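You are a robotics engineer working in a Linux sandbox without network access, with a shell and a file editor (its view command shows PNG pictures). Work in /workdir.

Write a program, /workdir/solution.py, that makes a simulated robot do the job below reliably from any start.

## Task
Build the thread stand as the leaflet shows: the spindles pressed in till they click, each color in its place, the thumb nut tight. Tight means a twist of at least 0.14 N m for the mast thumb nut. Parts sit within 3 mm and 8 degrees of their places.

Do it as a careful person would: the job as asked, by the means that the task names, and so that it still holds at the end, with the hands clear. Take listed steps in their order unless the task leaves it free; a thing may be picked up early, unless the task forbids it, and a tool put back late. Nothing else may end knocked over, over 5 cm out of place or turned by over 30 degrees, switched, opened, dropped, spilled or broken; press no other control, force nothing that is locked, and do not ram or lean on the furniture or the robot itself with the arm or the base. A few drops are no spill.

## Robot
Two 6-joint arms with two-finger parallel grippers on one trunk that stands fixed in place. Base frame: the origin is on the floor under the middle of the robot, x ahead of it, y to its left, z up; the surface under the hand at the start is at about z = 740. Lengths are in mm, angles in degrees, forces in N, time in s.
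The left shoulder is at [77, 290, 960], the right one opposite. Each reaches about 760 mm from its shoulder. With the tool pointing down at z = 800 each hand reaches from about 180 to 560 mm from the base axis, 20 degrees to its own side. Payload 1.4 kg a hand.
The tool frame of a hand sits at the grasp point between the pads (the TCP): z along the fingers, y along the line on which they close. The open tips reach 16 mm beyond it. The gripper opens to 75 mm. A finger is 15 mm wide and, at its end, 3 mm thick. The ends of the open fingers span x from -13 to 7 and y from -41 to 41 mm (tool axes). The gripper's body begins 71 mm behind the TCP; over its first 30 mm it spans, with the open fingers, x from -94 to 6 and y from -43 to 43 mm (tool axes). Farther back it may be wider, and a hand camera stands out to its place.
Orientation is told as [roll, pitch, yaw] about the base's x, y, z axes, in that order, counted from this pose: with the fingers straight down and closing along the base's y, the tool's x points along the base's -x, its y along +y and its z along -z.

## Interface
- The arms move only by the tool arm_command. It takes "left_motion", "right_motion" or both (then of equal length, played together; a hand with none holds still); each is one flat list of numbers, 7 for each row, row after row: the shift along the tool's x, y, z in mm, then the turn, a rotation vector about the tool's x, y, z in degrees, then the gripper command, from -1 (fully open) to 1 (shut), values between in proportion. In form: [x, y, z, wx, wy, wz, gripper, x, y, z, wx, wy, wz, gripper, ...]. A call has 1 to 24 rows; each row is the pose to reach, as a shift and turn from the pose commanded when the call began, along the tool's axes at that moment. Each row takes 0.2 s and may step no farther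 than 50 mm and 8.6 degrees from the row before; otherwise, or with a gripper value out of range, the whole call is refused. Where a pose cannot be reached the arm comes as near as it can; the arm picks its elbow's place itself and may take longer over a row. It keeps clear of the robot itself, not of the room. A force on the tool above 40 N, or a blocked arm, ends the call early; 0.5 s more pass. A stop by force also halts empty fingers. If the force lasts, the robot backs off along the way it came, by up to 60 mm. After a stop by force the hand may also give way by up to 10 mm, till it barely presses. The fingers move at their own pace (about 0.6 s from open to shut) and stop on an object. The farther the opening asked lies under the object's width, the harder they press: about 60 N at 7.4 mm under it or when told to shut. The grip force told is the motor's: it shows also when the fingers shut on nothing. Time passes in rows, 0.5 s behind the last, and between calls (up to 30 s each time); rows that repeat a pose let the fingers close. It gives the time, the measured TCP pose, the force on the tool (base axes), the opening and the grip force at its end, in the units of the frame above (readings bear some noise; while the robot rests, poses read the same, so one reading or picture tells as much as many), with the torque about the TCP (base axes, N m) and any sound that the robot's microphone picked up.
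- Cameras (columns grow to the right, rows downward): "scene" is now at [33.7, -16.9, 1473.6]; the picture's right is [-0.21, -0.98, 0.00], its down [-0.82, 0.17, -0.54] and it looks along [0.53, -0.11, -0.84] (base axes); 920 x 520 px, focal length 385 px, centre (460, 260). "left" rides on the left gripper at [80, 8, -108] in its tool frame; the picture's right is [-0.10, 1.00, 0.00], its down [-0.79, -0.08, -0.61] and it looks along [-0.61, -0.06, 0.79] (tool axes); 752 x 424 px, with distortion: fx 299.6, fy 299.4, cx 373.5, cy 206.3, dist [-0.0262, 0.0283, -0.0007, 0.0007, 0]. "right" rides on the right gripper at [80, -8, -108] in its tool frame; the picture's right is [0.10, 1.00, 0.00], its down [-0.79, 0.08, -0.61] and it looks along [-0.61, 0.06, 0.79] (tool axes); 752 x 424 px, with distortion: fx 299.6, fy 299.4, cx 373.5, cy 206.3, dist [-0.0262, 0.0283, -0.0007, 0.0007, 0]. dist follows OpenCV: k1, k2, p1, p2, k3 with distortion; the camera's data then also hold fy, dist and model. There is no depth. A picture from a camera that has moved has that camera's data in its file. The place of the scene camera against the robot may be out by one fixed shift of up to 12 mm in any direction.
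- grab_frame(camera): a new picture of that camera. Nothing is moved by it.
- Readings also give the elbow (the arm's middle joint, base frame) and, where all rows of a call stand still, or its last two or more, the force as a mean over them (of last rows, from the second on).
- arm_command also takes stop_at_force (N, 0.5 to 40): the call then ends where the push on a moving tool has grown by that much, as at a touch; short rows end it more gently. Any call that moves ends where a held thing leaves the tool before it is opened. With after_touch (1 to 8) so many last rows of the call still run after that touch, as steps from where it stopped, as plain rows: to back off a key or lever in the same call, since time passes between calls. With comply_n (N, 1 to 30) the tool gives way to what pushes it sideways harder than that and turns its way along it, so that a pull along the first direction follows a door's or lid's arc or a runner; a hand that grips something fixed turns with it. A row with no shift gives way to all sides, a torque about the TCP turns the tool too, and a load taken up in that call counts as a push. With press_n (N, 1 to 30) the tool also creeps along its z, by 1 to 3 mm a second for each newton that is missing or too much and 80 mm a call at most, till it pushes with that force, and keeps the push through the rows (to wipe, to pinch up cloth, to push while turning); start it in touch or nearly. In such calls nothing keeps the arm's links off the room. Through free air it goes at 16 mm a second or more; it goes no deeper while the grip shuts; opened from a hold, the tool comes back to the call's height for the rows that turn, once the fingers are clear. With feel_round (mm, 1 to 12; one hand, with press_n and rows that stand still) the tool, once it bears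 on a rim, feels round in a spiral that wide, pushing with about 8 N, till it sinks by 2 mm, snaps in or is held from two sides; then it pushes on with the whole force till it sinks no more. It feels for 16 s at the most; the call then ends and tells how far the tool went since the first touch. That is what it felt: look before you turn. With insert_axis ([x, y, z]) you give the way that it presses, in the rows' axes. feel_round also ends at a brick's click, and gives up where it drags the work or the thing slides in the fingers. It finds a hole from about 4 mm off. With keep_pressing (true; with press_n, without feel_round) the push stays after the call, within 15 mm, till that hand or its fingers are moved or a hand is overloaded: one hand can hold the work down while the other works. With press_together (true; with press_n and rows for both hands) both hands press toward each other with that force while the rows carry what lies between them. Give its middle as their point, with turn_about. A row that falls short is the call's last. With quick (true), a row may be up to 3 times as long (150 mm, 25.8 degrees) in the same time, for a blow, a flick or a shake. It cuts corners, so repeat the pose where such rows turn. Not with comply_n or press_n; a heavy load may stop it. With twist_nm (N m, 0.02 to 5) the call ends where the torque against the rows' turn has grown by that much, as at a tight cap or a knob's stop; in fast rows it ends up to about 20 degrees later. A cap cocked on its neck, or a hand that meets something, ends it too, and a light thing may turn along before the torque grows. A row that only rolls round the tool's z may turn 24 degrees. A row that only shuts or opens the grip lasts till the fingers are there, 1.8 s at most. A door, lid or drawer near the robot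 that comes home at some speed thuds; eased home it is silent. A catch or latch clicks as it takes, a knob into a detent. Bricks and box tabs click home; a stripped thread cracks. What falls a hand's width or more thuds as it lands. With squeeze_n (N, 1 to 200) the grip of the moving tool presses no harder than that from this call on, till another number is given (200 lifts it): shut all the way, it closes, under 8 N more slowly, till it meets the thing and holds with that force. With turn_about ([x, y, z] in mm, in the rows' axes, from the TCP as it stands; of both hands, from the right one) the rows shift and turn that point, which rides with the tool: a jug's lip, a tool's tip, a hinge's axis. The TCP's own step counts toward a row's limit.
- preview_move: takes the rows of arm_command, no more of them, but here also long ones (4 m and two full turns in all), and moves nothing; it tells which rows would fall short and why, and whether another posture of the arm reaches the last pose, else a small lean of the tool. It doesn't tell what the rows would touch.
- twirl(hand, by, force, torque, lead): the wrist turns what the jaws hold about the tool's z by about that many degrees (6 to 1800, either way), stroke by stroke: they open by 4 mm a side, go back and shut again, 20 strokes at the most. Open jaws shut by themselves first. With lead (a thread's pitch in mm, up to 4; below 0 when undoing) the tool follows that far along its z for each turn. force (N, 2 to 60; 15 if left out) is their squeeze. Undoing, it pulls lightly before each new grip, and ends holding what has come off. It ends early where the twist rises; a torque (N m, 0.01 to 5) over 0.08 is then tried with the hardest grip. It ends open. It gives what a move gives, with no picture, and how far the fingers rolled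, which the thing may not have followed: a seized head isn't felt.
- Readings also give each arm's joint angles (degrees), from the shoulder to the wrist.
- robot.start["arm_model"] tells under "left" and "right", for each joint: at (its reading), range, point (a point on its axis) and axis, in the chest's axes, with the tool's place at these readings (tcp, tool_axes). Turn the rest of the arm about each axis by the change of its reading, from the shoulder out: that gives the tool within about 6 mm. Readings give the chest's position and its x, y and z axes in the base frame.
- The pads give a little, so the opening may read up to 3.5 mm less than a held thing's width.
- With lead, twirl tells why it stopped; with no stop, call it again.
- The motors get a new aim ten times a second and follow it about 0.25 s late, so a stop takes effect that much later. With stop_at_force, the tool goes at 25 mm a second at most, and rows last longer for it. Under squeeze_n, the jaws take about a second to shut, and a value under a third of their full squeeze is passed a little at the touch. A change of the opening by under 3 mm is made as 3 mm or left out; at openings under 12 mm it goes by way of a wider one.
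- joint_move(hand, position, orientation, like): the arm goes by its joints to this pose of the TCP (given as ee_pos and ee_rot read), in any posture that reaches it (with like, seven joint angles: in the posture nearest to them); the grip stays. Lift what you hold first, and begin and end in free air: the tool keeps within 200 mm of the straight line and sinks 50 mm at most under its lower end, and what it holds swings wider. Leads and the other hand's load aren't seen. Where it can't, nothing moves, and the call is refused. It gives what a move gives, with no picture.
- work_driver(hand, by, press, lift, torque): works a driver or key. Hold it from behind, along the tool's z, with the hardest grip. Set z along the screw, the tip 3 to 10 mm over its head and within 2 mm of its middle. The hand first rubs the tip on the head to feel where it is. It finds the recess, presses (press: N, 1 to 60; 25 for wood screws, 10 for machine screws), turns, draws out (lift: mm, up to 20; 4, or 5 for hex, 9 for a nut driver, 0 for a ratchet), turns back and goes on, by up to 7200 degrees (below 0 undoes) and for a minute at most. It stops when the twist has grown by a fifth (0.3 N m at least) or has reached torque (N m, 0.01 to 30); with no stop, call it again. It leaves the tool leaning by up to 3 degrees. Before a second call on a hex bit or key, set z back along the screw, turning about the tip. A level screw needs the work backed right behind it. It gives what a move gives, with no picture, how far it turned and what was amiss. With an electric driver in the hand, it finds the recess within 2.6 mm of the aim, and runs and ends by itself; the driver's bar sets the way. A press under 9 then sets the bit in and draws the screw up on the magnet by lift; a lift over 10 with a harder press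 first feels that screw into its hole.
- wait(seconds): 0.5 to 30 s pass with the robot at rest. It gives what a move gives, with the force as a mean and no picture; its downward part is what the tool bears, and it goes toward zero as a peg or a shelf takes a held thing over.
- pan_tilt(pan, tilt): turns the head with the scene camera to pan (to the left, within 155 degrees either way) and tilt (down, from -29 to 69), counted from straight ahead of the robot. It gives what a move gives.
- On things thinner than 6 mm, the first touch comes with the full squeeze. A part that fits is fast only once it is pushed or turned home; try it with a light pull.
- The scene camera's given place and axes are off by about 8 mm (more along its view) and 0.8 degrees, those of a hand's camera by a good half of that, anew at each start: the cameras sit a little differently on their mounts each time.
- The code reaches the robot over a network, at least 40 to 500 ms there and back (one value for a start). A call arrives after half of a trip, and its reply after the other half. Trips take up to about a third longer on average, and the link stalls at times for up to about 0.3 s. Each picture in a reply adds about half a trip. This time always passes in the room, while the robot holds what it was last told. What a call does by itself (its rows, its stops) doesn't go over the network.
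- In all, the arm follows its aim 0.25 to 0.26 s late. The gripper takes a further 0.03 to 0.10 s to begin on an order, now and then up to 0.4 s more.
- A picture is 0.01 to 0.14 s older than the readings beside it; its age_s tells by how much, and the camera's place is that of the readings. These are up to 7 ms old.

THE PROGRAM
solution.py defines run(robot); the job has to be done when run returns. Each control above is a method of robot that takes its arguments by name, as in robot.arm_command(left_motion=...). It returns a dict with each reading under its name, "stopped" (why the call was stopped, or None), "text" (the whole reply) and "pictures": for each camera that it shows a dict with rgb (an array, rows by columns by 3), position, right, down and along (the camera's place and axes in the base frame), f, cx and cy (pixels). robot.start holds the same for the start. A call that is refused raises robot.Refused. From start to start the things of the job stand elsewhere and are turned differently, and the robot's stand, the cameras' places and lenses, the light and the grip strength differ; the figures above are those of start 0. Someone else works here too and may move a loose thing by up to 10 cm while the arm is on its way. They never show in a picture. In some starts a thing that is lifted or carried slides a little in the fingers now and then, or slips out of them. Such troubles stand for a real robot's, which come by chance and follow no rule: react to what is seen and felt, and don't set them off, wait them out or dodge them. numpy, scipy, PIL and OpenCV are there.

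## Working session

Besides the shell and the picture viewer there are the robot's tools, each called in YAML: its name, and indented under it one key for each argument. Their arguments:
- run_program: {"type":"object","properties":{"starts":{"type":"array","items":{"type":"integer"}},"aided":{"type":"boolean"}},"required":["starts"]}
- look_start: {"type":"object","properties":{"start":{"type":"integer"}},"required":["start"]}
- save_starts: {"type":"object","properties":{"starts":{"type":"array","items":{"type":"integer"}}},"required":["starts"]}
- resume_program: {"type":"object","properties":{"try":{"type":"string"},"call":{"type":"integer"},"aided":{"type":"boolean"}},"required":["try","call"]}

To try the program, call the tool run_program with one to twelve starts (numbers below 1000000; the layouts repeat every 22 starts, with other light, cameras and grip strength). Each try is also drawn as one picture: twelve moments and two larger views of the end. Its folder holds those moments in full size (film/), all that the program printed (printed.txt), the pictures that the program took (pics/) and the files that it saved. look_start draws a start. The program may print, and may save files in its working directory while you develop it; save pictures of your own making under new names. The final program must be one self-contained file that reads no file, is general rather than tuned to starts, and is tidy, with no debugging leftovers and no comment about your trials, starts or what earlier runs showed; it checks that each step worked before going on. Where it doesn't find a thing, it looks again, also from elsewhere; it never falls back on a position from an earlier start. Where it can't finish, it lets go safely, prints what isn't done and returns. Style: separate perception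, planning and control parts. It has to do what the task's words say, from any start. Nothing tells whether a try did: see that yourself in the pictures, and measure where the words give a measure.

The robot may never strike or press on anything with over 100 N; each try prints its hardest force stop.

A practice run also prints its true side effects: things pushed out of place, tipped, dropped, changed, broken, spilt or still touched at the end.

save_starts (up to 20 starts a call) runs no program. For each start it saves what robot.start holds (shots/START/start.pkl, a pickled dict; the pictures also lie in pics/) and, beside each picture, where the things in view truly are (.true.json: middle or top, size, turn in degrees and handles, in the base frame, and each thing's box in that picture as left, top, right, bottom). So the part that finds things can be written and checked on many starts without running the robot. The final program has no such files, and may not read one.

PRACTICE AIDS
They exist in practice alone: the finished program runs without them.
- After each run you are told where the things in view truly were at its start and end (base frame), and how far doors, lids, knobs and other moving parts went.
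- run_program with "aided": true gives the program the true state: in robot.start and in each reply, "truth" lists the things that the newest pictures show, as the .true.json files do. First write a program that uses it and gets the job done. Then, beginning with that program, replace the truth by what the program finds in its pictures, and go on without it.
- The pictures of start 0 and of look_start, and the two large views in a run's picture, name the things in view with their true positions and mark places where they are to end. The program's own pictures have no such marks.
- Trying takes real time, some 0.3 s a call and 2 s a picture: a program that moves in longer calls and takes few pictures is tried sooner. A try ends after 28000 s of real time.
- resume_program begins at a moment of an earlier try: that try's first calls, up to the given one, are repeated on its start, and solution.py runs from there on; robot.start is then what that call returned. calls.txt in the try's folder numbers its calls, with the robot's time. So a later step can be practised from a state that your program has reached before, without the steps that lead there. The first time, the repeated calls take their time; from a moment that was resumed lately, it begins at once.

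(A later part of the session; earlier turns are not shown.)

```bash
cd /workdir; cat dev/aided.py dev/tracing.py dev/fake.py dev/offline.py dev/dbg.py dev/mont.py dev/lg.sh tab.py
```

```text
"aided harness: truth gives the rough places only"
import sys,pickle,traceback
sys.path[:0]=['/workdir/src','/workdir/dev']
from tracing import *
from j_handling import *
from offline import KINDS,pose_from,desc
np.set_printoptions(precision=2,suppress=True,linewidth=200)
def boot(robot):
    link=Link(Spy(robot));w=World();w.arms=[Arm(link,'left'),Arm(link,'right')]
    for a in w.arms: a.jump(parking_reading(a))
    link.call('pan_tilt',pan=0,tilt=55);link.view('scene');log([t['name'] for t in STATE['truth']]);th=list({(t['name'],tuple(t['centre'])):t for t in STATE['truth']+robot.start['truth'] if 'centre' in t}.values())
    b=[t for t in th if t['name']=='square mast'][0]['centre'];o=STATE['origin']=np.array([b[0]-133.5,round((b[1]-185)/10)*10,751.]);log('origin',o)
    for a in w.arms: a.calibration=Calibration(a.chain,at(*-o),a.posture);a.update()
    w.parts=[Part(KINDS[t['name']],pose_from(t,o),6.,t['name'].split()[0] if 'thread cone' in t['name'] else None) for t in th if t['name'] in KINDS]
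    w.parts+=[Part(SPINDLE,T,1.) for T in RACK_SEATS]+[Part(MAST,MAST_ON_BEARERS,1.),Part(BAR,BAR_ON_BEARERS,1.)]
    for a in w.arms:
        for k,(target,el,d) in enumerate((((0,0,10),60,290),((0,60*a.side,10),40,225),((30,130*a.side,10),70,225))):
            post_lookout(w,[a],np.array(target,float),elevation=el,distance=d)
            if k==0: a.mount=find_camera_mount(link.view(a.name),a.side,a.opening);log('mount',difference(a.mount,camera_mount(a.side)))
            look(w,a)
        park(w,a)
    return link,w
def inspect(w,p):
    sights=[];p.views=[]
    for k in range(2):
        a=post_lookout(w,w.arms,p.middle,subjects=[p],sights=sights);v=look(w,a);sights.append(p.middle-v.eye)
        if not refit_lying(w,p,v): log('NOT FOUND',p.name)
def checkpoint(w,link,name):
    r=link.robot;link.robot=None;rd=link.readings;link.readings=None
    for p in w.parts: p.views=[]
    class P(pickle.Pickler):
        def persistent_id(s,o):
            if isinstance(o,Kind): return ('k',o.name)
            for k in ALLK:
                if o is k.shape: return ('s',k.name)
    P(open(f'cp_{name}.pkl','wb')).dump((w,link,STATE['origin'],STATE['n']));link.robot=r;link.readings=rd;log('checkpoint',name,'clock',STATE['clock'],'real %.0f'%(time.time()-STATE['t0']))
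ALLK=[BOBBIN,NUT,HOLDER,CONE,SPINDLE,MAST,BAR]
def restore(robot,path):
    class U(pickle.Unpickler):
        def persistent_load(s,i): k=[k for k in ALLK if k.name==i[1]][0];return k if i[0]=='k' else k.shape
    w,link,STATE['origin'],STATE['n']=U(open(path,'rb')).load();link.robot=Spy(robot);link.readings=robot.start;return link,w
def fetch(w,p,place):
    for k in range(4):
        if p.doubt>2: inspect(w,p)
        tr=plan_transfer(w,p,w.pose_of(place),ENTRY[p.kind]+HOVER+10);log('PLAN',p.name,tr.arm.name,tr.final,'cost %.1f'%tr.cost,desc(p.T@tr.tool_on_part),'hold',desc(tr.grip.holding),place_of(tr.grip.holding))
        take(w,p,tr)
        if tr.final: return tr.arm
        set_down(w,tr.arm,tr.goal)
def install(w,link,p,place):
    a=fetch(w,p,place)
    for k in range(3):
        goal=line_up(w,a,place)
        if insert(w,a,goal,4.): break
    else: raise Mishap('no entry')
    if p.kind is SPINDLE: press_home(a,goal,28)
    else: log('home',slide_home(a,goal,3. if p.kind in(BAR,MAST) else 0.))
    let_go(a);p.T=goal;p.seat=inverse(w.base)@goal;p.doubt=1.;w.base_was_touched()
    refit_seated(w,p,[look(w,b) for b in w.arms])
"development traces"
import time,pickle,numpy as np
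np.set_printoptions(precision=2,suppress=True,linewidth=200)
from a_geometry import *
STATE={'truth':[],'n':0,'origin':np.zeros(3),'file':None,'t0':time.time(),'clock':0}
SHOTS=[]
def log(*a):
    if STATE['file'] is None: STATE['file']=open('log.txt','w',buffering=1)
    print(f"#{STATE['n']}",*a,file=STATE['file'])
NAMES={'bobbin':'wound bobbin','thumb nut':'mast thumb nut','mast':'square mast'}
def truth_of(part):
    if part.T is None: return None
    ts=[t for t in STATE['truth'] if 'centre' in t and (t['name']==NAMES.get(part.name,part.name) or part.colour and t['name']==part.colour+' thread cone')]
    return min(ts,key=lambda t:norm(np.array(t['centre'])-STATE['origin']-part.middle)) if ts else None
def err(part,T=None):
    t=truth_of(part)
    if not t: return ''
    T=part.T if T is None else T;m=part.shape.middle if part.kind.name!='cone' else np.array([0,0,29.])
    return f"err{apply(T,m)-(np.array(t['centre'])-STATE['origin'])} tilt {angle_between(axis_of(T),Z):.1f}/{t['tilt']}"
def dump(view,items,tag):
    SHOTS.append(dict(rgb=view.rgb.astype(np.uint8),camera=view.camera,focal=view.focal,centre=view.centre,dist=view.distortion,blocked=np.packbits(view.blocked),tag=tag,cam='hand',items=items,truth=STATE['truth']));view.shot=len(SHOTS)-1
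def save(): pickle.dump(SHOTS,open('shots.pkl','wb'))
def state(arm,goal):
    d=difference(arm.lead,goal);return f"off{d} push{arm.push} F{arm.read('ft_force')} w{arm.opening}"
def trace(what,*a):
    if what=='look':
        arm,view,an=a;dump(view,[],arm.name[0]);f=an.fit;log('  look',view.shot,arm.name[0],'sup',f.supports,f.counts,'tw',f.values[:6],'base',difference(an.base,np.eye(4))[[0,1,5]])
    elif what=='refit':
        part,views,fit=a
        for v in views:
            if hasattr(v,'shot'): SHOTS[v.shot]['items'].append((part.kind.name,fit.T))
        log('  refit',part.name,[getattr(v,'shot',-1) for v in views],'sup %.2f n %d'%(fit.support,fit.count),fit.values,err(part,fit.T))
    elif what=='lookout': z=axis_of(a[0].tool);log('  lookout',a[0].name[0],'cost %.1f az %.0f tilt %.0f'%(a[1],bearing(z),angle_between(z,-Z)))
    elif what=='closed': log(' closed',a[1].name,'w',a[0].opening,'g',a[0].read('grip_force'),'off',difference(a[0].tool,a[2]))
    elif what=='line_up': log(' line_up',a[1].name,'miss',a[2])
    elif what in('steer','rub','slid','pressed'): log(' ',what,state(*a[:2]),*a[2:])
    else: log(what,*a)
class Spy:
    KNOWN=('left','right','chest','head','clock','text','truth','pictures','arm_model','taken')
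    def __init__(s,robot): s.robot=robot;s.start=robot.start;s.Refused=robot.Refused;STATE['truth']=robot.start.get('truth') or []
    def __getattr__(s,name):
        def call(**k):
            r=getattr(s.robot,name)(**k);STATE['n']+=1;STATE['truth']=r.get('truth') or STATE['truth'];STATE['clock']=r.get('clock',STATE['clock'])
            if name!='grab_frame':
                extra=[l for l in r['text'].split('\n') if l and not l.startswith(s.KNOWN)]
                if extra: log('   !',name,*[e[:260] for e in extra])
            return r
        return call
"kinematic stand-in for the robot, for catching coding errors"
import sys,os,pickle,cv2
sys.path[:0]=['/workdir/src','/workdir/dev']
import e_calibration,c_things
e_calibration.find_camera_mount=lambda v,side,o:c_things.camera_mount(side)
from offline import *
from scipy.spatial.transform import Rotation
TN={BOBBIN:'wound bobbin',NUT:'mast thumb nut',MAST:'square mast'}
COL={BOBBIN:(120,60,150),NUT:(30,30,30),HOLDER:(235,235,235),SPINDLE:(90,90,90),MAST:(120,120,125),BAR:(230,230,230),'red':(180,30,30),'blue':(30,60,160),'yellow':(200,170,30)}
class Fake:
    class Refused(Exception): pass
    def __init__(s,i):
        s.w,s.o=make(i);s.st=pickle.load(open(f'/workdir/shots/{i}/start.pkl','rb'));s.clock=0;s.held={'left':None,'right':None};s.op={'left':75.,'right':75.}
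        s.T={h:pose(Rotation.from_euler('xyz',s.st[h+'_ee_rot'],degrees=True).as_matrix()@DOWN,s.st[h+'_ee_pos']) for h in s.op};s.aim=dict(s.T);s.W=at(*-s.o);s.heard='';s.start=s.reply()
    def reply(s):
        r=dict(stopped=None,text=s.heard,clock=s.clock,pictures={});s.heard=''
        for h,T in s.T.items(): r.update({h+'_ee_pos':place_of(T).round(1).tolist(),h+'_ee_rot':Rotation.from_matrix(axes_of(T)@DOWN).as_euler('xyz',degrees=True).round(1).tolist(),h+'_grip_width':s.op[h],h+'_grip_force':0,h+'_ft_force':[0,0,0],h+'_ft_torque':[0,0,0]})
        r['truth']=[dict(name=p.colour+' thread cone' if p.colour else TN.get(p.kind,p.name),centre=(apply(p.T,(0,0,29) if p.colour else p.shape.middle)+s.o).round().tolist(),yaw=float(bearing(axis_of(p.T))),tilt=round(float(angle_between(axis_of(p.T),Z)))) for p in s.w.parts]
        return r
    def go(s,h,T):
        s.aim[h]=T
        if s.held[h]:
            p,ih=s.held[h];P=s.W@T@ih;seats=[(BOBBIN_SEAT,{BOBBIN:0}),(MAST_SEAT,{MAST:0,BAR:191,NUT:199})]+[(q,{SPINDLE:0,HOLDER:4,CONE:8}) for q in SPINDLE_SEATS]
            for S,d in seats:
                if p.kind in d and norm((P-S)[:2,3])<25 and P[2,3]<S[2,3]+d[p.kind]:
                    if p.kind is SPINDLE and P[2,3]<S[2,3]-20: s.heard='heard: snap'
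                    T=shifted(T,place_of(S)+d[p.kind]*Z-place_of(P)) if P[2,3]>S[2,3]+d[p.kind]-5 else s.T[h]
            p.T=s.W@T@ih
        s.T[h]=T
    def joint_move(s,hand,position,orientation,like=None):
        s.go(hand,pose(Rotation.from_euler('xyz',orientation,degrees=True).as_matrix()@DOWN,position));s.clock+=2;return s.reply()
    def pan_tilt(s,pan,tilt): return s.reply()
    def wait(s,seconds): return s.reply()
    def arm_command(s,left_motion=None,right_motion=None,**k):
        h='left' if left_motion else 'right';R=np.array(left_motion or right_motion).reshape(-1,7);A=s.aim[h];prev=np.eye(4);assert len(R)<=24
        for r in R:
            D=pose(turn(r[3:6]),r[:3]);d=difference(D,prev);prev=D
            if norm(d[:3])>50 or norm(d[3:])>8.6: raise s.Refused(f'row too long {d}')
            s.go(h,A@D)
        want=(1-R[-1,6])/2*75;s.clock+=.2*len(R)+.5
        if s.held[h] and want>s.op[h]:
            p=s.held[h][0];s.held[h]=None
            if p.kind.round and 5<angle_between(axis_of(p.T),Z)<40: p.T=settled(p,p.T)
        if not s.held[h]:
            s.op[h]=want
            if want<1:
                tool=s.W@s.T[h]
                for p in s.w.parts:
                    if min(p.shape.distance(apply(inverse(p.T),apply(tool,[(0,0,z) for z in range(0,15,2)]))))<2:
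                        g=min(((g,U) for g in p.kind.grips for U in p.kind.turns),key=lambda gu:np.abs(p.T@gu[1]@gu[0].closing-tool)@[30,30,30,1]@np.ones(4))
                        s.held[h]=(p,inverse(tool)@p.T@g[1]@g[0].closing@inverse(g[0].holding));s.op[h]=g[0].width-1
        return s.reply()
    def grab_frame(s,camera):
        if camera=='scene':
            C=at(34,-17,1474)@pose(turn_about(Y,145)@turn_about(Z,-90));pic=dict(rgb=np.zeros((520,920,3),np.uint8),f=385,cx=460,cy=260)
        else: C=s.T[camera]@camera_mount(1 if camera=='left' else -1);pic=dict(rgb=np.zeros((424,752,3),np.uint8),f=299.6,fy=299.4,cx=373.5,cy=206.3,dist=[-.0262,.0283,-.0007,.0007,0])
        pic.update(position=C[:3,3],right=C[:3,0],down=C[:3,1],along=C[:3,2]);v=View(pic);v.camera=s.W@C;im=np.zeros((4*pic['rgb'].shape[0],4*pic['rgb'].shape[1],3),np.uint8);im[:]=(150,160,160)
        its=[(BOARD,np.eye(4),(190,160,110),9e3),(BASE,np.eye(4),(120,170,150),8e3)]+[(p.shape,p.T,COL[p.colour or p.kind],None) for p in s.w.parts]+[(gripper_shape(round(s.op[h])),s.W@s.T[h],(40,40,40),None) for h in s.T]
        faces=[]
        for sh,T,c,d in its:
            for cs,pl in zip(sh.corners,sh.solids):
                P=apply(T,cs);e=apply(inverse(T),v.eye)
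                for n in pl:
                    if n[:3]@e+n[3]>0:
                        F=P[np.abs(cs@n[:3]+n[3])<.05];L=v.local(F)
                        if len(F)>2 and (L[:,2]>5).all(): faces.append((d-cs[:,2].max() if d else norm(P.mean(0)-v.eye),F,np.array(c)*(.75+.25*(axes_of(T)@n[:3])@unit([-.3,.4,1]))))
        for d,F,c in sorted(faces,key=lambda f:-f[0]):
            H=F[cv2.convexHull(v.project(F).astype(np.float32),returnPoints=False).ravel()];H=np.concatenate([np.linspace(a,b,12) for a,b in zip(H,np.roll(H,-1,0))])
            cv2.fillPoly(im,[np.rint((v.project(H)*4+1.5)*16).astype(np.int32)],c.tolist(),8,4)
        pic['rgb']=cv2.resize(im,None,fx=.25,fy=.25,interpolation=cv2.INTER_AREA);r=s.reply();r['pictures']={camera:pic};return r
if __name__=='__main__':
    os.makedirs('/tmp/fake',exist_ok=True);os.chdir('/tmp/fake');sys.path.insert(0,'/workdir');import e_calibration,h_control
    for m in(e_calibration,h_control): m.find_camera_mount=lambda v,side,o:camera_mount(side)
    import solution;solution.run(Fake(int(sys.argv[1])))
import sys,json,pickle,time,numpy as np
sys.path[:0]=['/workdir/src','/workdir/dev']
from h_control import *
from g_planning import *
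np.set_printoptions(precision=1,suppress=True,linewidth=200)
KINDS={'wound bobbin':BOBBIN,'mast thumb nut':NUT,'cone holder':HOLDER,'red thread cone':CONE,'blue thread cone':CONE,'yellow thread cone':CONE}
def things(i):
    T={}
    for c in ('scene','left','right'):
        for t in json.load(open(f'/workdir/shots/{i}/pics/000_{c}.true.json'))['things']: T[(t['name'],tuple(t.get('centre',[0])))]=t
    return list(T.values())
def origin(th):
    m=[t for t in th if t['name']=='square mast'][0]['centre'];return np.array([m[0]-133.5,m[1]-185,751.])
def pose_from(t,o,az=None):
    k=KINDS[t['name']];c=np.array(t['centre'])-o
    if az is None:
        az=t['yaw']
        if 0<t['tilt']<80:
            d=[c[0]-BOARD_X[0],BOARD_X[1]-c[0],c[1]-BOARD_Y[0],BOARD_Y[1]-c[1]];az=[180,0,-90,90][int(np.argmin(np.abs(d)))]
    R=turn_about(Z,az)@turn_about(Y,t['tilt']);h={CONE:29}.get(k,k.shape.middle[2])
    return pose(R,c-R@(h*Z))
def make(i):
    class R: start=pickle.load(open(f'/workdir/shots/{i}/start.pkl','rb'))
    th=things(i);o=origin(th);link=Link(R);w=World();w.arms=[Arm(link,'left'),Arm(link,'right')]
    for a in w.arms:
        a.calibration=Calibration(a.chain,at(*-o),a.posture);put(a,at(*-o)@tool_pose([220,430*a.side,1010],25*a.side))
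    w.parts=[Part(KINDS[t['name']],pose_from(t,o),2.,t['name'].split()[0] if 'thread cone' in t['name'] else None) for t in th if t['name'] in KINDS]
    w.parts+=[Part(SPINDLE,T,1.) for T in RACK_SEATS]+[Part(MAST,MAST_ON_BEARERS,1.),Part(BAR,BAR_ON_BEARERS,1.)]
    return w,o
def put(a,T):
    a.tool=T;a.posture=a.postures_for(T)
    if a.held: a.held.T=T@a.in_hand
def settled(p,T):
    if 5<angle_between(axis_of(T),Z)<40: m=apply(T,p.shape.middle);return p.kind.resting([m[0],m[1],support_level(m)],0,0)
    return T
def desc(T):
    z=axis_of(T);return f"az{bearing(z):.0f} tilt{angle_between(z,-Z):.0f} lean{np.degrees(np.arcsin(T[2,1])):.0f}"
if __name__=='__main__':
  for i in map(int,sys.argv[1:]):
    w,o=make(i);of=lambda k:[p for p in w.parts if p.kind is k]
    jobs=[(p,BOBBIN_SEAT) for p in of(BOBBIN)]+[(of(MAST)[0],MAST_SEAT)]+list(zip(of(SPINDLE),SPINDLE_SEATS))
    jobs+=[(p,s@at(0,0,4)) for p,s in zip(of(HOLDER),SPINDLE_SEATS)]+[(p,s@at(0,0,8)) for p,s in zip(of(CONE),SPINDLE_SEATS)]
    jobs+=[(of(BAR)[0],MAST_SEAT@at(0,0,191))]+[(p,MAST_SEAT@at(0,0,199)) for p in of(NUT)]
    print('--',i,o)
    stand=[(p.shape,g) for p,g in jobs];awk=[p for p,g in jobs if p.kind in(HOLDER,CONE,NUT) and not stays_handy(w,p,stand)]
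    for p,g in jobs:
        for q in list(awk):
            if q is p: awk.remove(q);continue
            t=time.time();tr=plan_staging(w,q,[]);print('   early',q.name,q.middle+o,'before',p.name,tr and f"{tr.arm.name[0]} c{tr.cost:.1f} {desc(q.T@tr.tool_on_part)} to {place_of(tr.goal)+o} {time.time()-t:.1f}s")
            if tr: q.T=settled(q,tr.goal);awk.remove(q)
        s=f'{p.name[:11]:11s}'
        for k in range(4):
            t=time.time();tr=plan_transfer(w,p,g,ENTRY[p.kind]+12)
            if tr is None: s+=' NONE %s'%(p.middle+o);break
            s+=f" | {tr.arm.name[0]} c{tr.cost:.1f} {desc(p.T@tr.tool_on_part)} {time.time()-t:.1f}s"
            p.T=settled(p,tr.goal)
            if tr.final: break
        p.T=g
        if '-v' in sys.argv[0] or k or tr is None or tr.cost>9 or len(sys.argv)<3: print(s)
import sys,pickle,cv2,numpy as np
sys.path[:0]=['/workdir/src','/workdir/dev']
from a_geometry import *
from c_shapes import *
from d_fitting import *
from mont import mont,lab
np.set_printoptions(precision=2,suppress=True,linewidth=170)
def draw(view,items,scale=1.,box=None,flip=True,text='',others=()):
    im=view.rgb.clip(0,255).astype(np.uint8)
    if box is None: box=(0,0,im.shape[1],im.shape[0])
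    x0,y0,x1,y1=[int(v) for v in box]
    im=cv2.copyMakeBorder(im,400,400,400,400,cv2.BORDER_CONSTANT)[y0+400:y1+400,x0+400:x1+400]
    im=cv2.resize(im,None,fx=scale,fy=scale,interpolation=cv2.INTER_CUBIC)
    cols=[(255,0,0),(0,255,255),(255,0,255),(0,255,0),(255,255,0)]
    for k,(shape,T) in enumerate(items):
        p,px,n=visible_edges(view,shape,T,others)
        for u,v in (px-(x0,y0)+.5)*scale-.5: cv2.circle(im,(int(round(u*4)),int(round(v*4))),3,cols[k%5],-1,cv2.LINE_AA,2)
    if flip: im=im[::-1,::-1]
    return lab(im,text)
def around(view,p,r):
    u,v=view.project(np.array(p,float));return (int(u-r),int(v-r),int(u-r)+2*r,int(v-r)+2*r)
def refine(make,g,groups,prior,gsig=3.,blurs=(2,1,.7,.6,.6),others=lambda T:(),gap=3.):
    """make(g,view)->Shape; groups: list of [views,T,expected]; joint fit of the shape numbers g (dict) and the poses"""
    names=list(g);g0=np.array([g[n] for n in names],float);x=g0.copy();K=len(x)
    for blur in blurs:
        H=np.eye(K)/gsig**2;b=-(x-g0)/gsig**2;back=[];rs=[]
        for grp in groups:
            views,T,exp=grp[:3];Js=[];Os=[];Cs=[]
            for v in views:
                sh=make(dict(zip(names,x)),v);eye=apply(inverse(T),v.eye);sp=gap/v.scale(T[:3,3])
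                P0,_=sh.edges(eye,sp);p,px,n=visible_edges(v,sh,T,others(T),gap)
                if len(p)<3: continue
                idx=np.array([np.argmin(((P0-q)**2).sum(1)) for q in p]);J=np.zeros((len(p),K))
                for k in range(K):
                    y=x.copy();y[k]+=1e-4;P1,_=make(dict(zip(names,y)),v).edges(eye,sp)
                    if len(P1)==len(P0): J[:,k]=((v.project(apply(T,P1[idx]))-px)*n).sum(1)/1e-4
                o,c=edge_candidates(v,px,n,int(2.5*blur+1.5));Js.append(np.c_[J,pixel_rates(v,T,p,n)]);Os.append(o);Cs.append(c)
            if not Js: back.append(None);continue
            J,o,c=map(np.concatenate,(Js,Os,Cs));l=c*np.exp(-.5*(o/blur)**2);sh_=l/(l.sum(1,keepdims=True)+.15);w=sh_.sum(1)/blur**2;m=(sh_*o).sum(1)/(sh_.sum(1)+1e-9)
            rs.append((np.sum(w*m*m)/w.sum())**.5)
            A=(J.T*w)@J;r=(J.T*w)@m;A[K:,K:]+=prior;r[K:]-=prior@difference(T,exp);Ai=np.linalg.inv(A[K:,K:])
            H+=A[:K,:K]-A[:K,K:]@Ai@A[K:,:K];b+=r[:K]-A[:K,K:]@Ai@r[K:];back.append((Ai,A[K:,:K],r[K:]))
        dx=np.linalg.solve(H,b);x+=dx
        for grp,bk in zip(groups,back):
            if bk: grp[1]=nudged(grp[1],bk[0]@(bk[2]-bk[1]@dx))
    sd=np.sqrt(np.diag(np.linalg.inv(H)))
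    print('rms',np.round(np.mean(rs),2),' '.join(f'{n}={a:.2f}({s:.2f})' for n,a,s in zip(names,x,sd)))
    return dict(zip(names,x))
def mount(s):
    a=unit([-.6093,-.0600*s,.7906]);r=unit([-.0977*s,.9952,0]);d=unit(np.cross(a,r));r=np.cross(d,a)
    return pose(np.c_[r,d,a],[81.2,7.3*s,-107.9])
def load_view(s):
    C=s['camera'];v=View(dict(rgb=s['rgb'],f=s['focal'][0],fy=s['focal'][1],cx=s['centre'][0]+.5,cy=s['centre'][1]+.5,dist=s['dist'],right=C[:3,0],down=C[:3,1],along=C[:3,2],position=C[:3,3]))
    v.blocked=np.unpackbits(s['blocked'])[:v.blocked.size].reshape(v.blocked.shape);return v
import pickle,sys,cv2,numpy as np
def mont(ims,cols,path):
    h=max(i.shape[0] for i in ims);w=max(i.shape[1] for i in ims);rows=(len(ims)+cols-1)//cols
    W=np.zeros((rows*h,cols*w,3),np.uint8)
    for k,i in enumerate(ims): W[(k//cols)*h:(k//cols)*h+i.shape[0],(k%cols)*w:(k%cols)*w+i.shape[1]]=i
    cv2.imwrite(path,W[...,::-1])
def lab(im,t):
    im=np.ascontiguousarray(im);cv2.putText(im,str(t),(4,16),0,.55,(0,0,0),3);cv2.putText(im,str(t),(4,16),0,.55,(255,255,0),1);return im
if __name__=='__main__':
    S=pickle.load(open(sys.argv[1]+'/shots.pkl','rb'));idx=eval(sys.argv[2]);cols=int(sys.argv[3]);sc=float(sys.argv[4]) if len(sys.argv)>4 else 1
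    box=eval(sys.argv[5]) if len(sys.argv)>5 else None
    ims=[]
    for i in idx:
        im=S[i]['rgb']
        if box: im=im[box[1]:box[3],box[0]:box[2]]
        if S[i]['cam']!='scene': im=im[::-1,::-1]
        ims.append(lab(cv2.resize(im,None,fx=sc,fy=sc,interpolation=cv2.INTER_CUBIC),f"{i} {S[i]['tag']}"))
    mont(ims,cols,'/workdir/v/m.png')
#!/bin/bash
# lg.sh [run-glob] [grep -v pattern]
d=$(ls -d /workdir/runs/${1:-*} | tail -1); sed 's/  */ /g; s/\[ /[/g; s/ \]/]/g' $d/log.txt | grep -v "${2:-zzzz}" | cut -c1-${3:-200}
import json,sys,glob,pickle
for i in map(int,sys.argv[1:]):
    T={}
    for c in ('scene','left','right'):
        for t in json.load(open(f'shots/{i}/pics/000_{c}.true.json'))['things']:
            T[(t['name'],tuple(t.get('centre',t.get('top',[0]))))]=t
    d=pickle.load(open(f'shots/{i}/start.pkl','rb'))
    print('--',i,[int(x) for x in d['left_ee_pos']],[int(x) for x in d['right_ee_pos']],d['head pan, tilt'])
    s=''
    for k in sorted(T):
        t=T[k]
        if 'yaw' not in t: s+=str({a:b for a,b in t.items() if a!='box'}) if i==1 else t['name']+str([int(x) for x in k[1]])+'; '; continue
        if t['name'] in('spindle',) : continue
        s+=f"{t['name'].replace('thread ','').replace('stand ','').replace('cone holder','H').replace(' cone','').replace('mast thumb ','').replace('square ','').replace('wound ','').replace('guide ','').replace('parts ','')}{','.join(str(int(x)) for x in t['centre'])}"+(f"y{int(t['yaw'])}" if 'b' in t['name'][-5:] or t['tilt'] else '')+(f"T{t['tilt']}" if t['tilt'] else '')+'; '
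    print(s)
```

View /workdir/runs/016_start11/pics/004_scene.png

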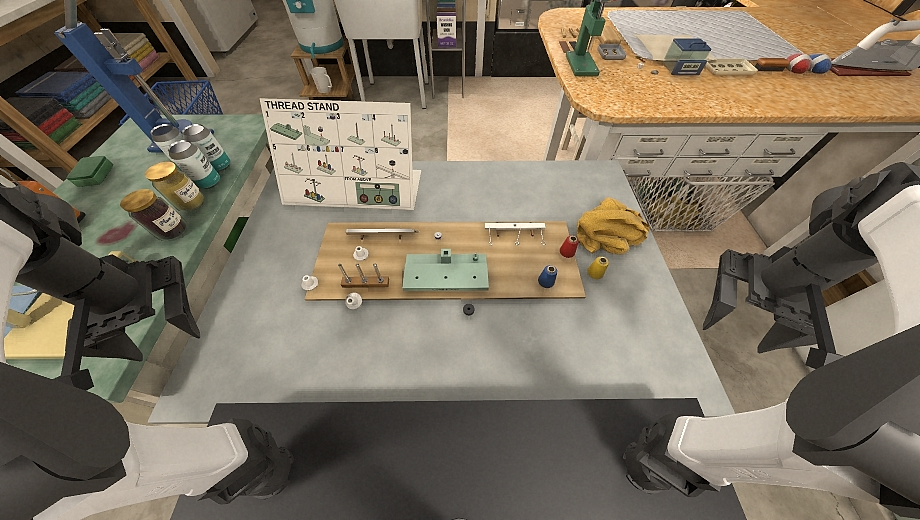

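```bash
cd /workdir; ls runs runs/016_start11 runs/016_start11/film shots; python3 tab.py $(seq 0 21) | cut -c1-420
```

```text
runs:
003_start0
004_start20
005_start20
006_start11
006_start20
006_start7
007_start3
008_start20
009_start20
010_start20
011_start20
012_start20
013_start1
014_start11
015_start11
016_start11

runs/016_start11:
calls.txt
cp_bobbin.pkl
cp_boot.pkl
cp_mast.pkl
cp_spindle.pkl
film
film.png
log.txt
pics
printed.txt
shots.pkl
solution.py

runs/016_start11/film:
00_0s.png
01_18s.png
02_45s.png
03_63s.png
04_79s.png
05_103s.png
06_134s.png
07_160s.png
08_189s.png
09_223s.png
10_284s.png
11_321s.png

shots:
0
1
10
11
12
13
14
15
16
17
18
19
2
20
21
22
23
26
28
3
36
4
44
5
6
7
8
9
-- 0 [307, 124, 971] [288, -164, 992] [-12.0, 57.5]
blue490,-502,769; H429,156,765; H594,181,765; H729,49,754; bar627,-320,763y-90; nut533,-355,758y-138; red458,-424,780; mast638,64,765y44T90; base504,-120,771y-90; board558,-120,753y-90; bobbin628,-95,757y-90; yellow384,-219,769; 
-- 1 [235, 491, 971] [321, -90, 971] [-5.4, 54.4]
blue594,-220,780; H548,371,754; H573,223,765; H695,317,765; bar677,-220,763y-90; jar sealer415,780,970; {'name': 'jar sealer head', 'centre': [370.0, 770.0, 1027.0], 'handles': [[370.0, 755.0, 1065.0]], 'moves': 'slides', 'axis': [0.0, 0.0, -1.0], 'now': 0.2, 'shut_open': [0.0, 36.0]}nut424,102,747y159; red450,-256,769; mast688,164,765y44T90; base554,-20,771y-90; bobbin468,-104,751y-84T41; yellow483,-364,780; 
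-- 2 [321, 231, 971] [283, -430, 969] [2.2, 58.1]
blue351,112,769; H472,355,765; H702,136,754; bar577,-170,763y-90; nut397,-180,758y94; red484,-203,780; mast588,215,765y44T90; base455,30,771y-90; board508,30,753y-90; bobbin333,-46,746y22; yellow t-shirt[610, -456, 768]; yellow483,-283,780; 
-- 3 [318, 96, 972] [298, -144, 992] [-21.0, 57.3]
blue620,-172,780; H430,168,765; H574,167,765; H700,81,761y17T24; bar627,-320,763y-90; nut551,-337,758y-89; red412,-530,759y-19T96; mast638,64,765y46T90; base504,-120,771y-90; board558,-120,753y-90; bobbin371,-134,746y-37; yellow404,-294,774y-128T18; 
-- 4 [277, 436, 969] [365, -203, 971] [-21.9, 62.9]
blue378,-430,759y-80T96; H413,189,761y109T21; H523,39,765; H566,208,765; bar627,-320,763y-90; jar sealer365,680,970; jar sealer pump[435, 700, 996]; nut419,-296,753y167T62; red377,-208,769; mast638,64,765y44T90; base504,-120,771y-90; board558,-120,753y-90; yellow491,-327,780; 
-- 5 [263, 458, 1022] [312, -114, 971] [-21.5, 64.1]
blue343,-237,769; H395,267,765; H478,317,754; H653,155,761y56T21; bar577,-270,763y-90; jar sealer pump[385, 750, 996]; nut413,-227,758y-5; red397,-463,769; mast588,115,765y45T90; base454,-70,771y-90; board508,-70,753y-90; bobbin331,-75,746y-14; yellow353,-311,769; 
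-- 6 [251, 474, 969] [271, -451, 970] [-14.0, 46.0]
blue524,-479,759y19T96; H530,333,754; H727,119,754; H730,30,754; bar627,-270,763y-90; jar sealer365,730,970; jar sealer head[320, 721, 1027]; jar sealer pump[435, 750, 996]; nut403,-78,747y16; red446,-230,780; mast638,114,765y44T90; bobbin543,-216,757y169; yellow384,-305,759y-84T96; 
-- 7 [262, 462, 969] [294, -155, 971] [-6.7, 54.4]
blue381,-207,769; H416,241,761y175T23; H496,313,754; H590,177,765; bar627,-270,763y-90; jar sealer365,730,970; jar sealer head[320, 721, 1027]; nut436,-340,758y118; red581,-415,780; mast638,114,765y44T90; base504,-70,771y-90; bobbin407,3,746y-12; yellow466,-218,780; 
-- 8 [303, 252, 1006] [321, -91, 971] [-3.3, 57.9]
blue447,-315,769; H516,230,765; H524,312,765; H567,416,765; bar577,-120,763y-90; nut394,-164,758y-23; red444,-243,780; mast588,265,765y46T90; base455,80,771y-90; board508,80,753y-90; bobbin603,-5,757y-20; yellow598,-253,780; 
-- 9 [276, 443, 971] [292, -161, 1008] [-1.8, 58.0]
blue372,-271,759y91T96; H455,221,765; H549,43,765; H566,226,765; bar627,-320,763y-90; jar sealer365,680,970; jar sealer head[320, 671, 1027]; jar sealer pump[435, 700, 996]; nut628,-165,758y-90; red393,-367,769; mast638,64,765y45T90; bobbin627,-80,757y-7; yellow377,-481,759y114T96; 
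-- 10 [259, 466, 971] [262, -458, 971] [-9.5, 64.4]
blue619,-345,780; canning lid580,680,951; H403,292,754; H492,296,765; H637,333,765; bar627,-220,763y-90; jar sealer365,780,970; nut532,-275,758y98; new plum jam jar580,680,896; red499,-212,780; mast638,165,765y46T90; bobbin381,-22,746y-94; yellow509,-437,759y-2T96; 
-- 11 [320, 230, 1010] [263, -76, 1015] [2.7, 57.2]
blue474,-234,780; H417,263,762y-17T26; H473,386,765; H566,268,765; bar627,-170,763y-90; nut396,-28,747y95; red570,-309,780; mast638,214,765y44T90; base505,30,771y-90; board558,30,753y-90; bobbin628,55,757y-90; yellow507,-376,769; 
-- 12 [232, 492, 970] [285, -428, 969] [16.3, 54.4]
blue538,-266,780; H391,372,754; H531,463,754; H566,285,765; bar627,-120,763y-90; jar sealer365,880,970; jar sealer head[320, 871, 1027]; nut430,-180,758y-59; red377,120,769; mast638,265,765y46T90; bobbin628,105,757y-90; yellow t-shirt[660, -406, 768]; yellow611,-264,780; 
-- 13 [330, 214, 971] [319, -93, 971] [0.2, 62.6]
blue327,-194,759y91T97; H488,368,754; H610,314,765; H696,94,754; bar577,-220,763y-90; nut340,10,747y62; red340,-406,759y-57T96; mast588,165,765y48T90; base454,-20,771y-90; board508,-20,753y-90; bobbin324,90,746y42; yellow586,-351,780; 
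-- 14 [283, 435, 970] [237, -488, 971] [-4.9, 54.9]
blue398,-271,769; H519,179,765; H563,103,765; H698,59,762y148T26; bar627,-320,763y-90; jar sealer365,680,970; jar sealer head[320, 671, 1027]; jar sealer pump[435, 700, 996]; nut414,-404,754y93T90; red531,-505,774y171T17; mast638,64,765y45T90; bobbin375,-192,746y-2; yellow481,-272,780; 
-- 15 [278, 438, 968] [304, -134, 999] [-14.1, 55.2]
blue381,-317,769; canning lid580,580,951; H434,201,765; H558,277,754; H682,164,765; bar627,-320,763y-90; jar sealer365,680,970; jar sealer pump[435, 700, 996]; nut465,-319,758y-148; red375,-219,769; mast638,64,765y45T90; base504,-120,771y-90; bobbin370,-69,746y-37; 
-- 16 [303, 138, 1020] [262, -463, 970] [-10.9, 58.5]
blue459,-182,780; H391,130,754; H403,292,754; H744,-73,754; bar627,-220,763y-90; nut430,-287,758y-88; red377,-223,769; mast638,164,765y43T90; base504,-20,771y-90; board558,-20,753y-90; bobbin537,-242,757y57; yellow t-shirt[660, -506, 768]; yellow516,-427,759y24T96; 
-- 17 [348, 259, 971] [320, -90, 971] [7.1, 49.9]
blue466,-191,780; H417,233,762y55T25; H533,242,765; H710,224,754; bar627,-120,763y-90; nut401,-34,747y-148; red378,123,769; mast638,265,765y44T90; base504,80,771y-90; board558,80,753y-90; bobbin628,105,757y-90; yellow547,-259,780; 
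-- 18 [273, 444, 970] [248, -479, 971] [-4.1, 57.1]
blue393,-225,769; H544,239,765; H589,126,765; H735,-178,754; bar627,-320,763y-90; jar sealer365,680,970; jar sealer head[320, 671, 1027]; jar sealer pump[435, 700, 996]; nut407,-103,747y-24; red491,-285,780; mast638,64,765y44T90; bobbin628,-95,757y-90; yellow514,-471,780; 
-- 19 [282, 431, 970] [315, -236, 971] [-9.4, 57.2]
blue394,-231,769; H510,255,761y-133T21; H612,251,762y136T25; H727,114,754; bar627,-320,763y-90; jar sealer365,680,970; jar sealer pump[435, 700, 996]; nut514,-343,758y133; red485,-267,780; mast638,64,765y43T90; base504,-120,771y-90; bobbin628,-95,757y-90; yellow452,-449,780; 
-- 20 [295, 155, 1006] [296, -155, 971] [-0.3, 53.0]
blue402,-287,780; H420,267,765; H586,283,765; H683,125,754; bar577,-270,763y-90; nut578,-115,758y-90; red382,-398,780; mast588,115,765y43T90; base454,-70,771y-90; board508,-70,753y-90; bobbin369,-57,751y-161T44; yellow349,-203,769; 
-- 21 [331, 212, 971] [264, -64, 971] [-7.5, 57.2]
blue464,-476,769; H561,269,765; H705,193,760y0T19; H748,-134,754; bar627,-270,763y-90; nut383,19,747y-62; red371,-291,759y69T96; mast638,115,765y46T90; base504,-70,771y-90; board558,-70,753y-90; bobbin362,-196,746y-42; yellow380,-228,759y74T96; 
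```

```bash
cd /workdir; dev/lg.sh 016* "  look\| look" 150 | sed -n 1,140p
```

```text
#4 ['cone holder', 'red thread cone', 'cone holder', 'yellow thread cone', 'cone holder', 'blue thread cone', 'square mast', 'guide bar', 'wound bobbi
#4 origin [504.5 30. 751.]
#7 mount [-1.87 4. 1.66 -0.16 -0.01 0.16]
#16 mount [-3.63 -1.12 -1.47 0.07 -0.18 -0.1]
#23 checkpoint boot clock 45.0 real 43
#26 refit bobbin [6] sup 0.67 n 169 [-0.93 1.17 0.84 -0.68 -0.91 0.] err[-0.93 1.05 0.84] tilt 1.1/0
#29 refit bobbin [7] sup 0.62 n 186 [0.02 -2.11 0.35 0.04 0.04 0.] err[-0.91 -1.06 1.19] tilt 1.1/0
#29 refit bobbin [7, 6] sup 0.59 n 304 [1.72 -1.48 -0.93 -0.55 -0.58 -0.03] err[0.79 -0.43 -0.09] tilt 1.9/0
#29 PLAN bobbin left True cost 0.8 az-21 tilt42 lean-1 hold az0 tilt40 lean0 [-7.07 0. 17.85]
#32 refit bobbin [8] sup 0.61 n 221 [-2.03 1.22 1.02 0.89 -0.56 0.28] err[-1.24 0.8 0.93] tilt 2.1/0
#32 refit bobbin [8, 7, 6] sup 0.56 n 491 [0.06 0.1 -0.05 0.1 -0.5 0.09] err[0.85 -0.33 -0.14] tilt 2.3/0
#34 refit bobbin [9] sup 0.55 n 212 [-0.07 0.36 0.26 0.42 -0.44 0.18] err[0.77 0.03 0.12] tilt 2.5/0
#34 refit bobbin [9, 8, 7, 6] sup 0.56 n 711 [0.04 0.16 0.09 0.4 -0.24 0.15] err[0.89 -0.17 -0.06] tilt 2.3/0
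#38 closed bobbin w 19.2 g 15.9 off [1.67 0.97 0.59 0.21 -0.38 -0.15]
#40 refit bobbin [10] sup 0.54 n 118 [-1.04 0.29 1.14 0.14 -0.62 -0.03] err[0.22 0.73 1.1] tilt 2.2/1
#46 refit bobbin [11, 12] sup 0.49 n 173 [0.67 0.89 0.04 2.54 0.1 0.55] err[0.78 1.32 1.82] tilt 2.5/3
#46 line_up bobbin miss [-3.56 -1.39 -6.53 -2.52 -0.17 -0.]
#50 refit bobbin [13, 14] sup 0.47 n 174 [-0.01 0.22 0.02 0.03 -0.79 0.15] err[1.22 1.7 0.8] tilt 0.9/3
#50 line_up bobbin miss [-0.1 -0.47 -1.5 0.07 0.87 0.]
#51 steer off[1.48 -0.65 27.67 -0.24 -1.1 0.2] push[0.11 -0.17 -0.4] F[2. -1.8 -0.8] w19.2
#52 steer off[-0.7 0.02 24.43 0.05 -0.37 -0.12] push[0.32 -0.26 -0.44] F[-1.3 0.1 -0.3] w19.2
#53 steer off[0.85 -0.54 24.51 -0.23 -0.68 0.] push[0.49 -0.44 -0.95] F[-1.5 0.9 0.6] w19.2
#54 steer off[-1.21 -0.27 19.47 0. -0.12 0.] push[0.43 -0.13 -0.45] F[-0.2 1.1 -0.9] w19.2
#55 steer off[0.87 -0.03 18.72 -0.02 -0.33 -0.09] push[0.38 -0.34 -0.75] F[0.6 0.1 1.8] w19.2
#56 steer off[1.1 0.99 17.67 -0.05 -0.21 0.14] push[0.6 -0.7 -1.24] F[-2.2 1.9 2.8] w19.2
#57 steer off[0.55 0.25 17.98 -0.17 -0.26 0.03] push[1.24 -1.07 -2.16] F[-1.8 1.8 2.7] w19.2
#58 steer off[0.42 0.26 17.75 -0.06 -0.07 0.03] push[1.67 -1.43 -2.9] F[-2.3 1.8 3.1] w19.2
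#59 steer off[0.33 -0.08 17.4 0.05 -0.01 0.03] push[2.1 -1.66 -3.58] F[-2.9 3.6 4.9] w19.2
#60 rub off[-0.9 2.34 7.33 0.34 0.47 0.05] push[-2.03 1.04 0.19] F[0.1 -0.8 1.3] w19.2
#61 slid off[-1.24 1.8 1.4 0.34 0.48 0.01] push[-0.69 0.27 -1.74] F[-0.7 0.4 1.8] w19.2
#61 home True
#66 refit bobbin [15, 16] sup 0.59 n 337 [-0.2 -0.08 0.33 -0.72 -1.4 0.01] err[0.19 -0.21 0.13] tilt 1.6/0
#66 checkpoint bobbin clock 127.1 real 178
#66 PLAN mast left True cost 4.3 az0 tilt24 lean24 hold az0 tilt90 lean0 [-10. 0. 95.]
#71 refit mast [17] sup 0.63 n 231 [0.68 0.75 -0.11 0.79 -0.33 0.37] err[0.68 1.25 -0.11] tilt 90.8/90
#73 refit mast [18] sup 0.65 n 175 [0.03 5.36 -0.3 0.17 0.29 -0.01] err[0.71 6.61 -0.42] tilt 91.0/90
#77 closed mast w 11.2 g 53.3 off [3.63 0.18 3.45 0.15 -0.73 -0.2]
#79 refit mast [19] sup 0.91 n 50 [-0.76 -0.01 2.28 -1.21 2.77 -0.16] err[0.83 5.16 -0.73] tilt 90.1/90
#85 refit mast [20, 21] sup 0.62 n 169 [0.57 -0.32 4.19 0.13 -0.18 1.48] err[0.33 -0.98 1.89] tilt 1.3/1
#85 line_up mast miss [-0.07 -3.81 -10.92 -1.02 -0.78 -1.56]
#91 refit mast [22, 23] sup 0.56 n 176 [-0.21 0.19 0.15 -0.55 0.01 2.78] err[0.35 0.41 1.85] tilt 0.6/0
#91 line_up mast miss [0.39 0.7 0.15 0.55 0.01 -2.81]
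#98 refit mast [24, 25] sup 0.56 n 176 [0.3 -0.12 -0.07 0.61 0.06 -3.46] err[-0.24 -1.02 0.95] tilt 0.7/1
#98 line_up mast miss [0.26 -0.15 0.04 -0.68 -0.15 3.43]
#107 refit mast [26, 27] sup 0.58 n 174 [-0.27 -0.18 -0.34 0. -0.06 1.88] err[0.18 -0.15 1.27] tilt 0.3/0
#107 line_up mast miss [0.46 -1.27 0.73 -0.28 0.09 -2.]
#111 steer off[0.58 -0.52 36.98 -0.11 -0.06 0.04] push[-0.07 0.02 0.81] F[0.9 0.2 -1.] w11.2
#112 steer off[1.03 -0.87 38. -0.37 -0.39 0.03] push[0.67 -0.22 0.2] F[0.8 0.4 -0.3] w11.2
#113 steer off[0.32 1.1 33.96 -0.21 -0.21 0.05] push[0.08 -0.38 0.56] F[-0.7 0.5 -0.5] w11.2
#114 steer off[-0.26 0.27 30.13 -0.21 -0.18 0.08] push[0.55 -0.23 0.62] F[0. -0.1 0.2] w11.2
#115 steer off[0.43 -0. 29.7 -0.33 -0.33 0.18] push[0.97 -0.4 0.23] F[-1.2 1.5 0.3] w11.2
#116 steer off[0.82 0.14 29.57 -0.33 -0.33 0.26] push[1.16 -0.6 -0.13] F[-2.8 1.4 1.5] w11.2
#117 steer off[0.98 0.21 29.51 -0.44 -0.49 0.38] push[1.85 -0.87 -0.63] F[-1.7 0.8 2.2] w11.2
#118 steer off[1.73 0.75 29.57 -0.35 -0.81 0.48] push[2.04 -1.09 -1.] F[-2.2 -0.6 3.1] w11.2
#119 steer off[2.12 0.86 29.67 -0.55 -1.05 0.56] push[2.23 -1.38 -1.38] F[-4.3 1.3 1.4] w11.2
#120 steer off[1.88 0.31 29.24 -0.61 -1.12 0.62] push[2.87 -1.55 -1.81] F[-2.9 0.7 2.7] w11.2
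#121 steer off[1.84 -0.04 29.01 -0.39 -1.04 0.45] push[2.82 -1.57 -2.06] F[-3.8 0.9 3.1] w11.2
#122 steer off[1.14 -0.67 28.96 -0.4 -1.03 0.35] push[3.67 -1.76 -2.59] F[-3.7 1.4 3.4] w11.2
#123 steer off[1.58 -0.67 28.97 -0.6 -1.27 0.52] push[3.99 -1.91 -2.97] F[-4.4 1.9 3.9] w11.2
#124 steer off[1.85 -0.63 28.88 -0.39 -1.18 0.62] push[3.69 -1.84 -3.16] F[-4.7 2.5 5.2] w11.2
#125 rub off[-2.37 0.11 16.83 0.36 0.69 0.15] push[-3.65 1.02 -0.4] F[3.4 -0.1 -0.9] w11.2
#126 slid off[-2.26 0.11 0.08 0.14 0.52 0.26] push[-1.55 0.37 -1.59] F[0.7 -0.2 1.9] w11.2
#126 home True
#131 refit mast [28, 29] sup 0.56 n 466 [0.09 -0.85 -0.57 0. -0.07 -1.03] err[-0.23 -0.71 0.43] tilt 0.1/0
#131 checkpoint mast clock 229.4 real 355
#131 PLAN spindle left True cost 0.4 az-10 tilt35 lean0 hold az0 tilt35 lean0 [-2.29 0. 41.28]
#138 refit spindle [30] sup 0.79 n 135 [0.11 0.16 0.06 -0.04 0.06 0.] err[0.19 0.16 0.71] tilt 0.1/0
#140 refit spindle [31] sup 0.81 n 143 [0.87 -0.29 -0.64 0.09 0.24 0.01] err[1.06 -0.13 0.07] tilt 0.3/0
#140 refit spindle [31, 30] sup 0.80 n 278 [0.64 -0.2 -0.49 0.1 0.22 0.01] err[0.83 -0.04 0.22] tilt 0.3/0
#144 closed spindle w 7.0 g 52.9 off [1.31 0.39 -0.15 -0.08 -0.11 0.04]
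#146 refit spindle [32] sup 0.70 n 152 [-0.71 -0.03 0.49 0.12 0.08 -0.01] err[0.69 -0.12 0.17] tilt 0.6/0
#152 refit spindle [33, 34] sup 0.45 n 293 [-1.16 1.1 0.98 0.05 -0.25 -0.01] err[-0.78 1.52 1.71] tilt 0.2/0
#152 line_up spindle miss [0.33 -3.21 -13.06 -0.17 0.07 -0.]
#157 refit spindle [35, 36] sup 0.42 n 304 [1.18 -1.1 -1.06 -0.18 -0.01 0.01] err[0.02 0.21 0.7] tilt 0.2/0
#157 line_up spindle miss [-0.52 2.41 2.95 0.23 0.05 0.]
#166 refit spindle [37, 38] sup 0.38 n 311 [-1.46 1.46 0.31 -1.35 -1.37 -0.] err[-0.78 1.16 1.26] tilt 2.0/0
#166 line_up spindle miss [1.58 0.11 -0.63 1.42 1.35 0.]
#172 refit spindle [39, 40] sup 0.43 n 306 [1.83 -1.94 -0.72 1.78 1.65 0.05] err[0.05 0.21 0.7] tilt 2.6/2
#172 line_up spindle miss [-1.62 -0.8 -0.08 -1.98 -1.74 -0.]
#178 steer off[0.22 -0.08 21.06 -0.11 -0.13 0.18] push[0.16 -0.2 0.09] F[-0.3 -0.4 -0.3] w7.0
#179 steer off[0.19 -0.26 20.38 -0.17 -0.21 0.1] push[0.46 -0.42 -0.51] F[-1. 0.5 -0.4] w7.0
#180 steer off[0.81 -0.76 18.61 -0.19 -0.23 -0.19] push[0.31 -0.34 -0.44] F[-1.9 0.9 -0.9] w7.0
#181 steer off[0.3 -0.04 16.99 -0.13 -0.28 -0.13] push[0.52 -0.53 -0.82] F[0.2 -0.2 -0.3] w7.0
#182 steer off[0.26 -0.61 16.62 -0.2 -0.35 -0.19] push[0.88 -0.69 -1.48] F[-0.3 -0.4 0.4] w7.0
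#183 steer off[1.27 -0.42 14.68 -0.38 -0.46 -0.24] push[0.62 -0.78 -1.44] F[1.1 -1. 0.5] w6.6
#184 steer off[-0.05 0.35 9.56 -0.24 -0.05 0.01] push[0.3 -0.51 -0.67] F[-2.4 1.9 0.8] w6.6
#185 ! arm_command heard: snap
#185 pressed off[-0.01 0.91 -0.25 -0.17 -0.21 -0.14] push[-1.93 1.56 0.82] F[3.3 -3.5 0.5] w7.0 None
#190 refit spindle [41, 42] sup 0.52 n 267 [-0.03 -0.28 0.14 -1.36 -1.36 -0.] err[-0.54 1.12 0.77] tilt 1.9/0
#190 checkpoint spindle clock 320.1 real 497
```

View /workdir/runs/016_start11/film.png

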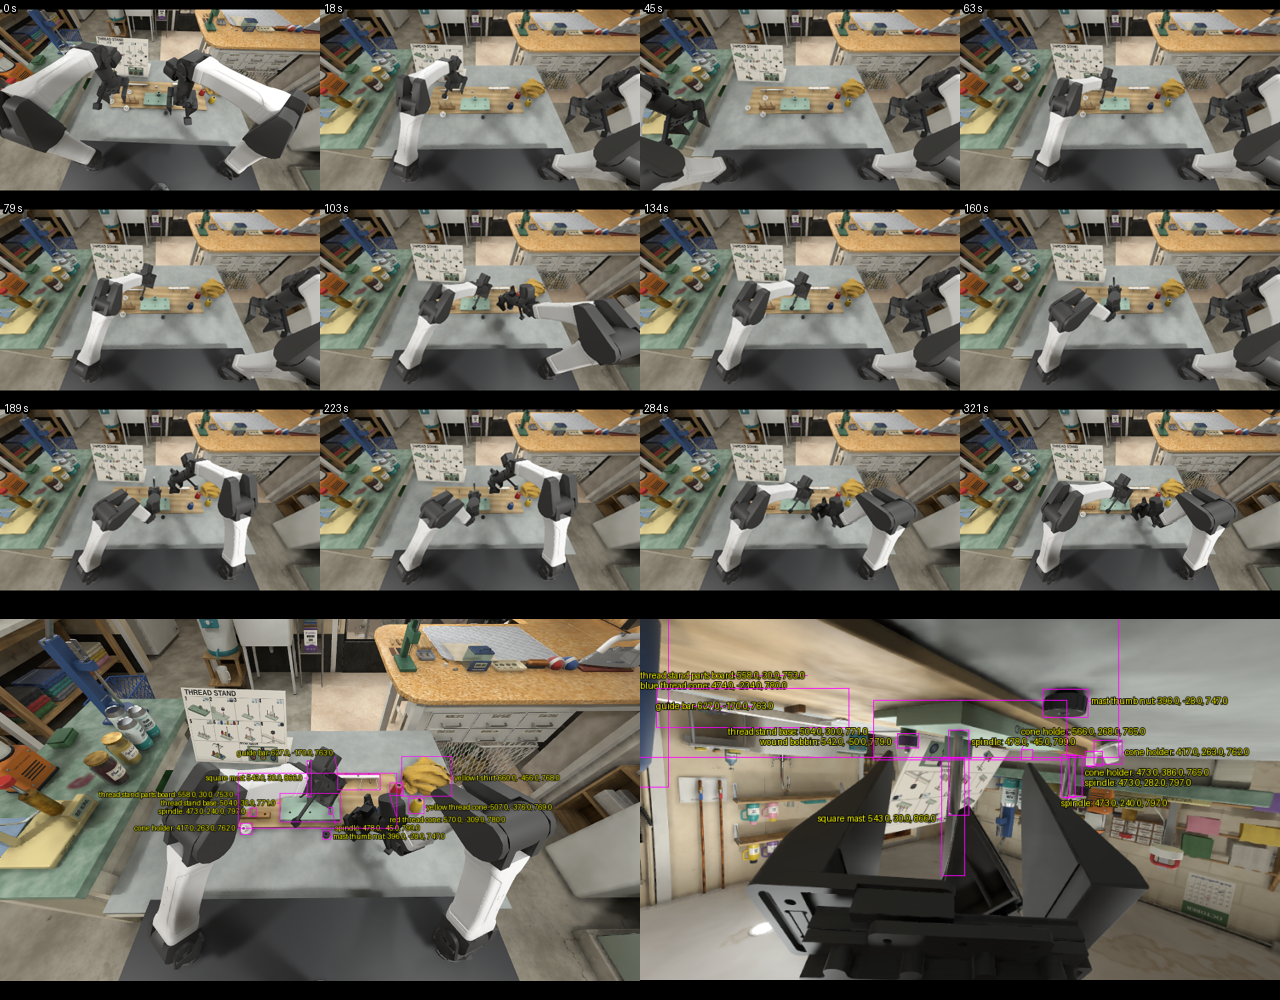

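```bash
cd /workdir; for d in runs/006_* runs/016*; do echo $d; ls -l --time-style=full-iso $d $d/pics | awk '{print $7,$9}' | sort | sed -n '4,6p;$p'; done; tail -5 runs/016_start11/calls.txt; cat runs/016_start11/printed.txt | tail; nproc; free -m
```

```text
runs/006_start11
 
 
00:00:00.000000000 000_left.json
01:53:38.829410225 film
runs/006_start20
 
 
00:00:00.000000000 000_left.json
01:53:29.157409872 film
runs/006_start7
 
 
00:00:00.000000000 000_left.json
01:51:10.045404787 film
runs/016_start11
 
 
00:00:00.000000000 000_left.json
04:35:40.641765550 film
186 315.7 s arm_command
187 316.7 s arm_command
188 320.1 s arm_command
189 320.3 s grab_frame
190 320.5 s grab_frame
2
               total        used        free      shared  buff/cache   available
Mem:            3984         349        3661          13         193        3635
Swap:              0           0           0
```

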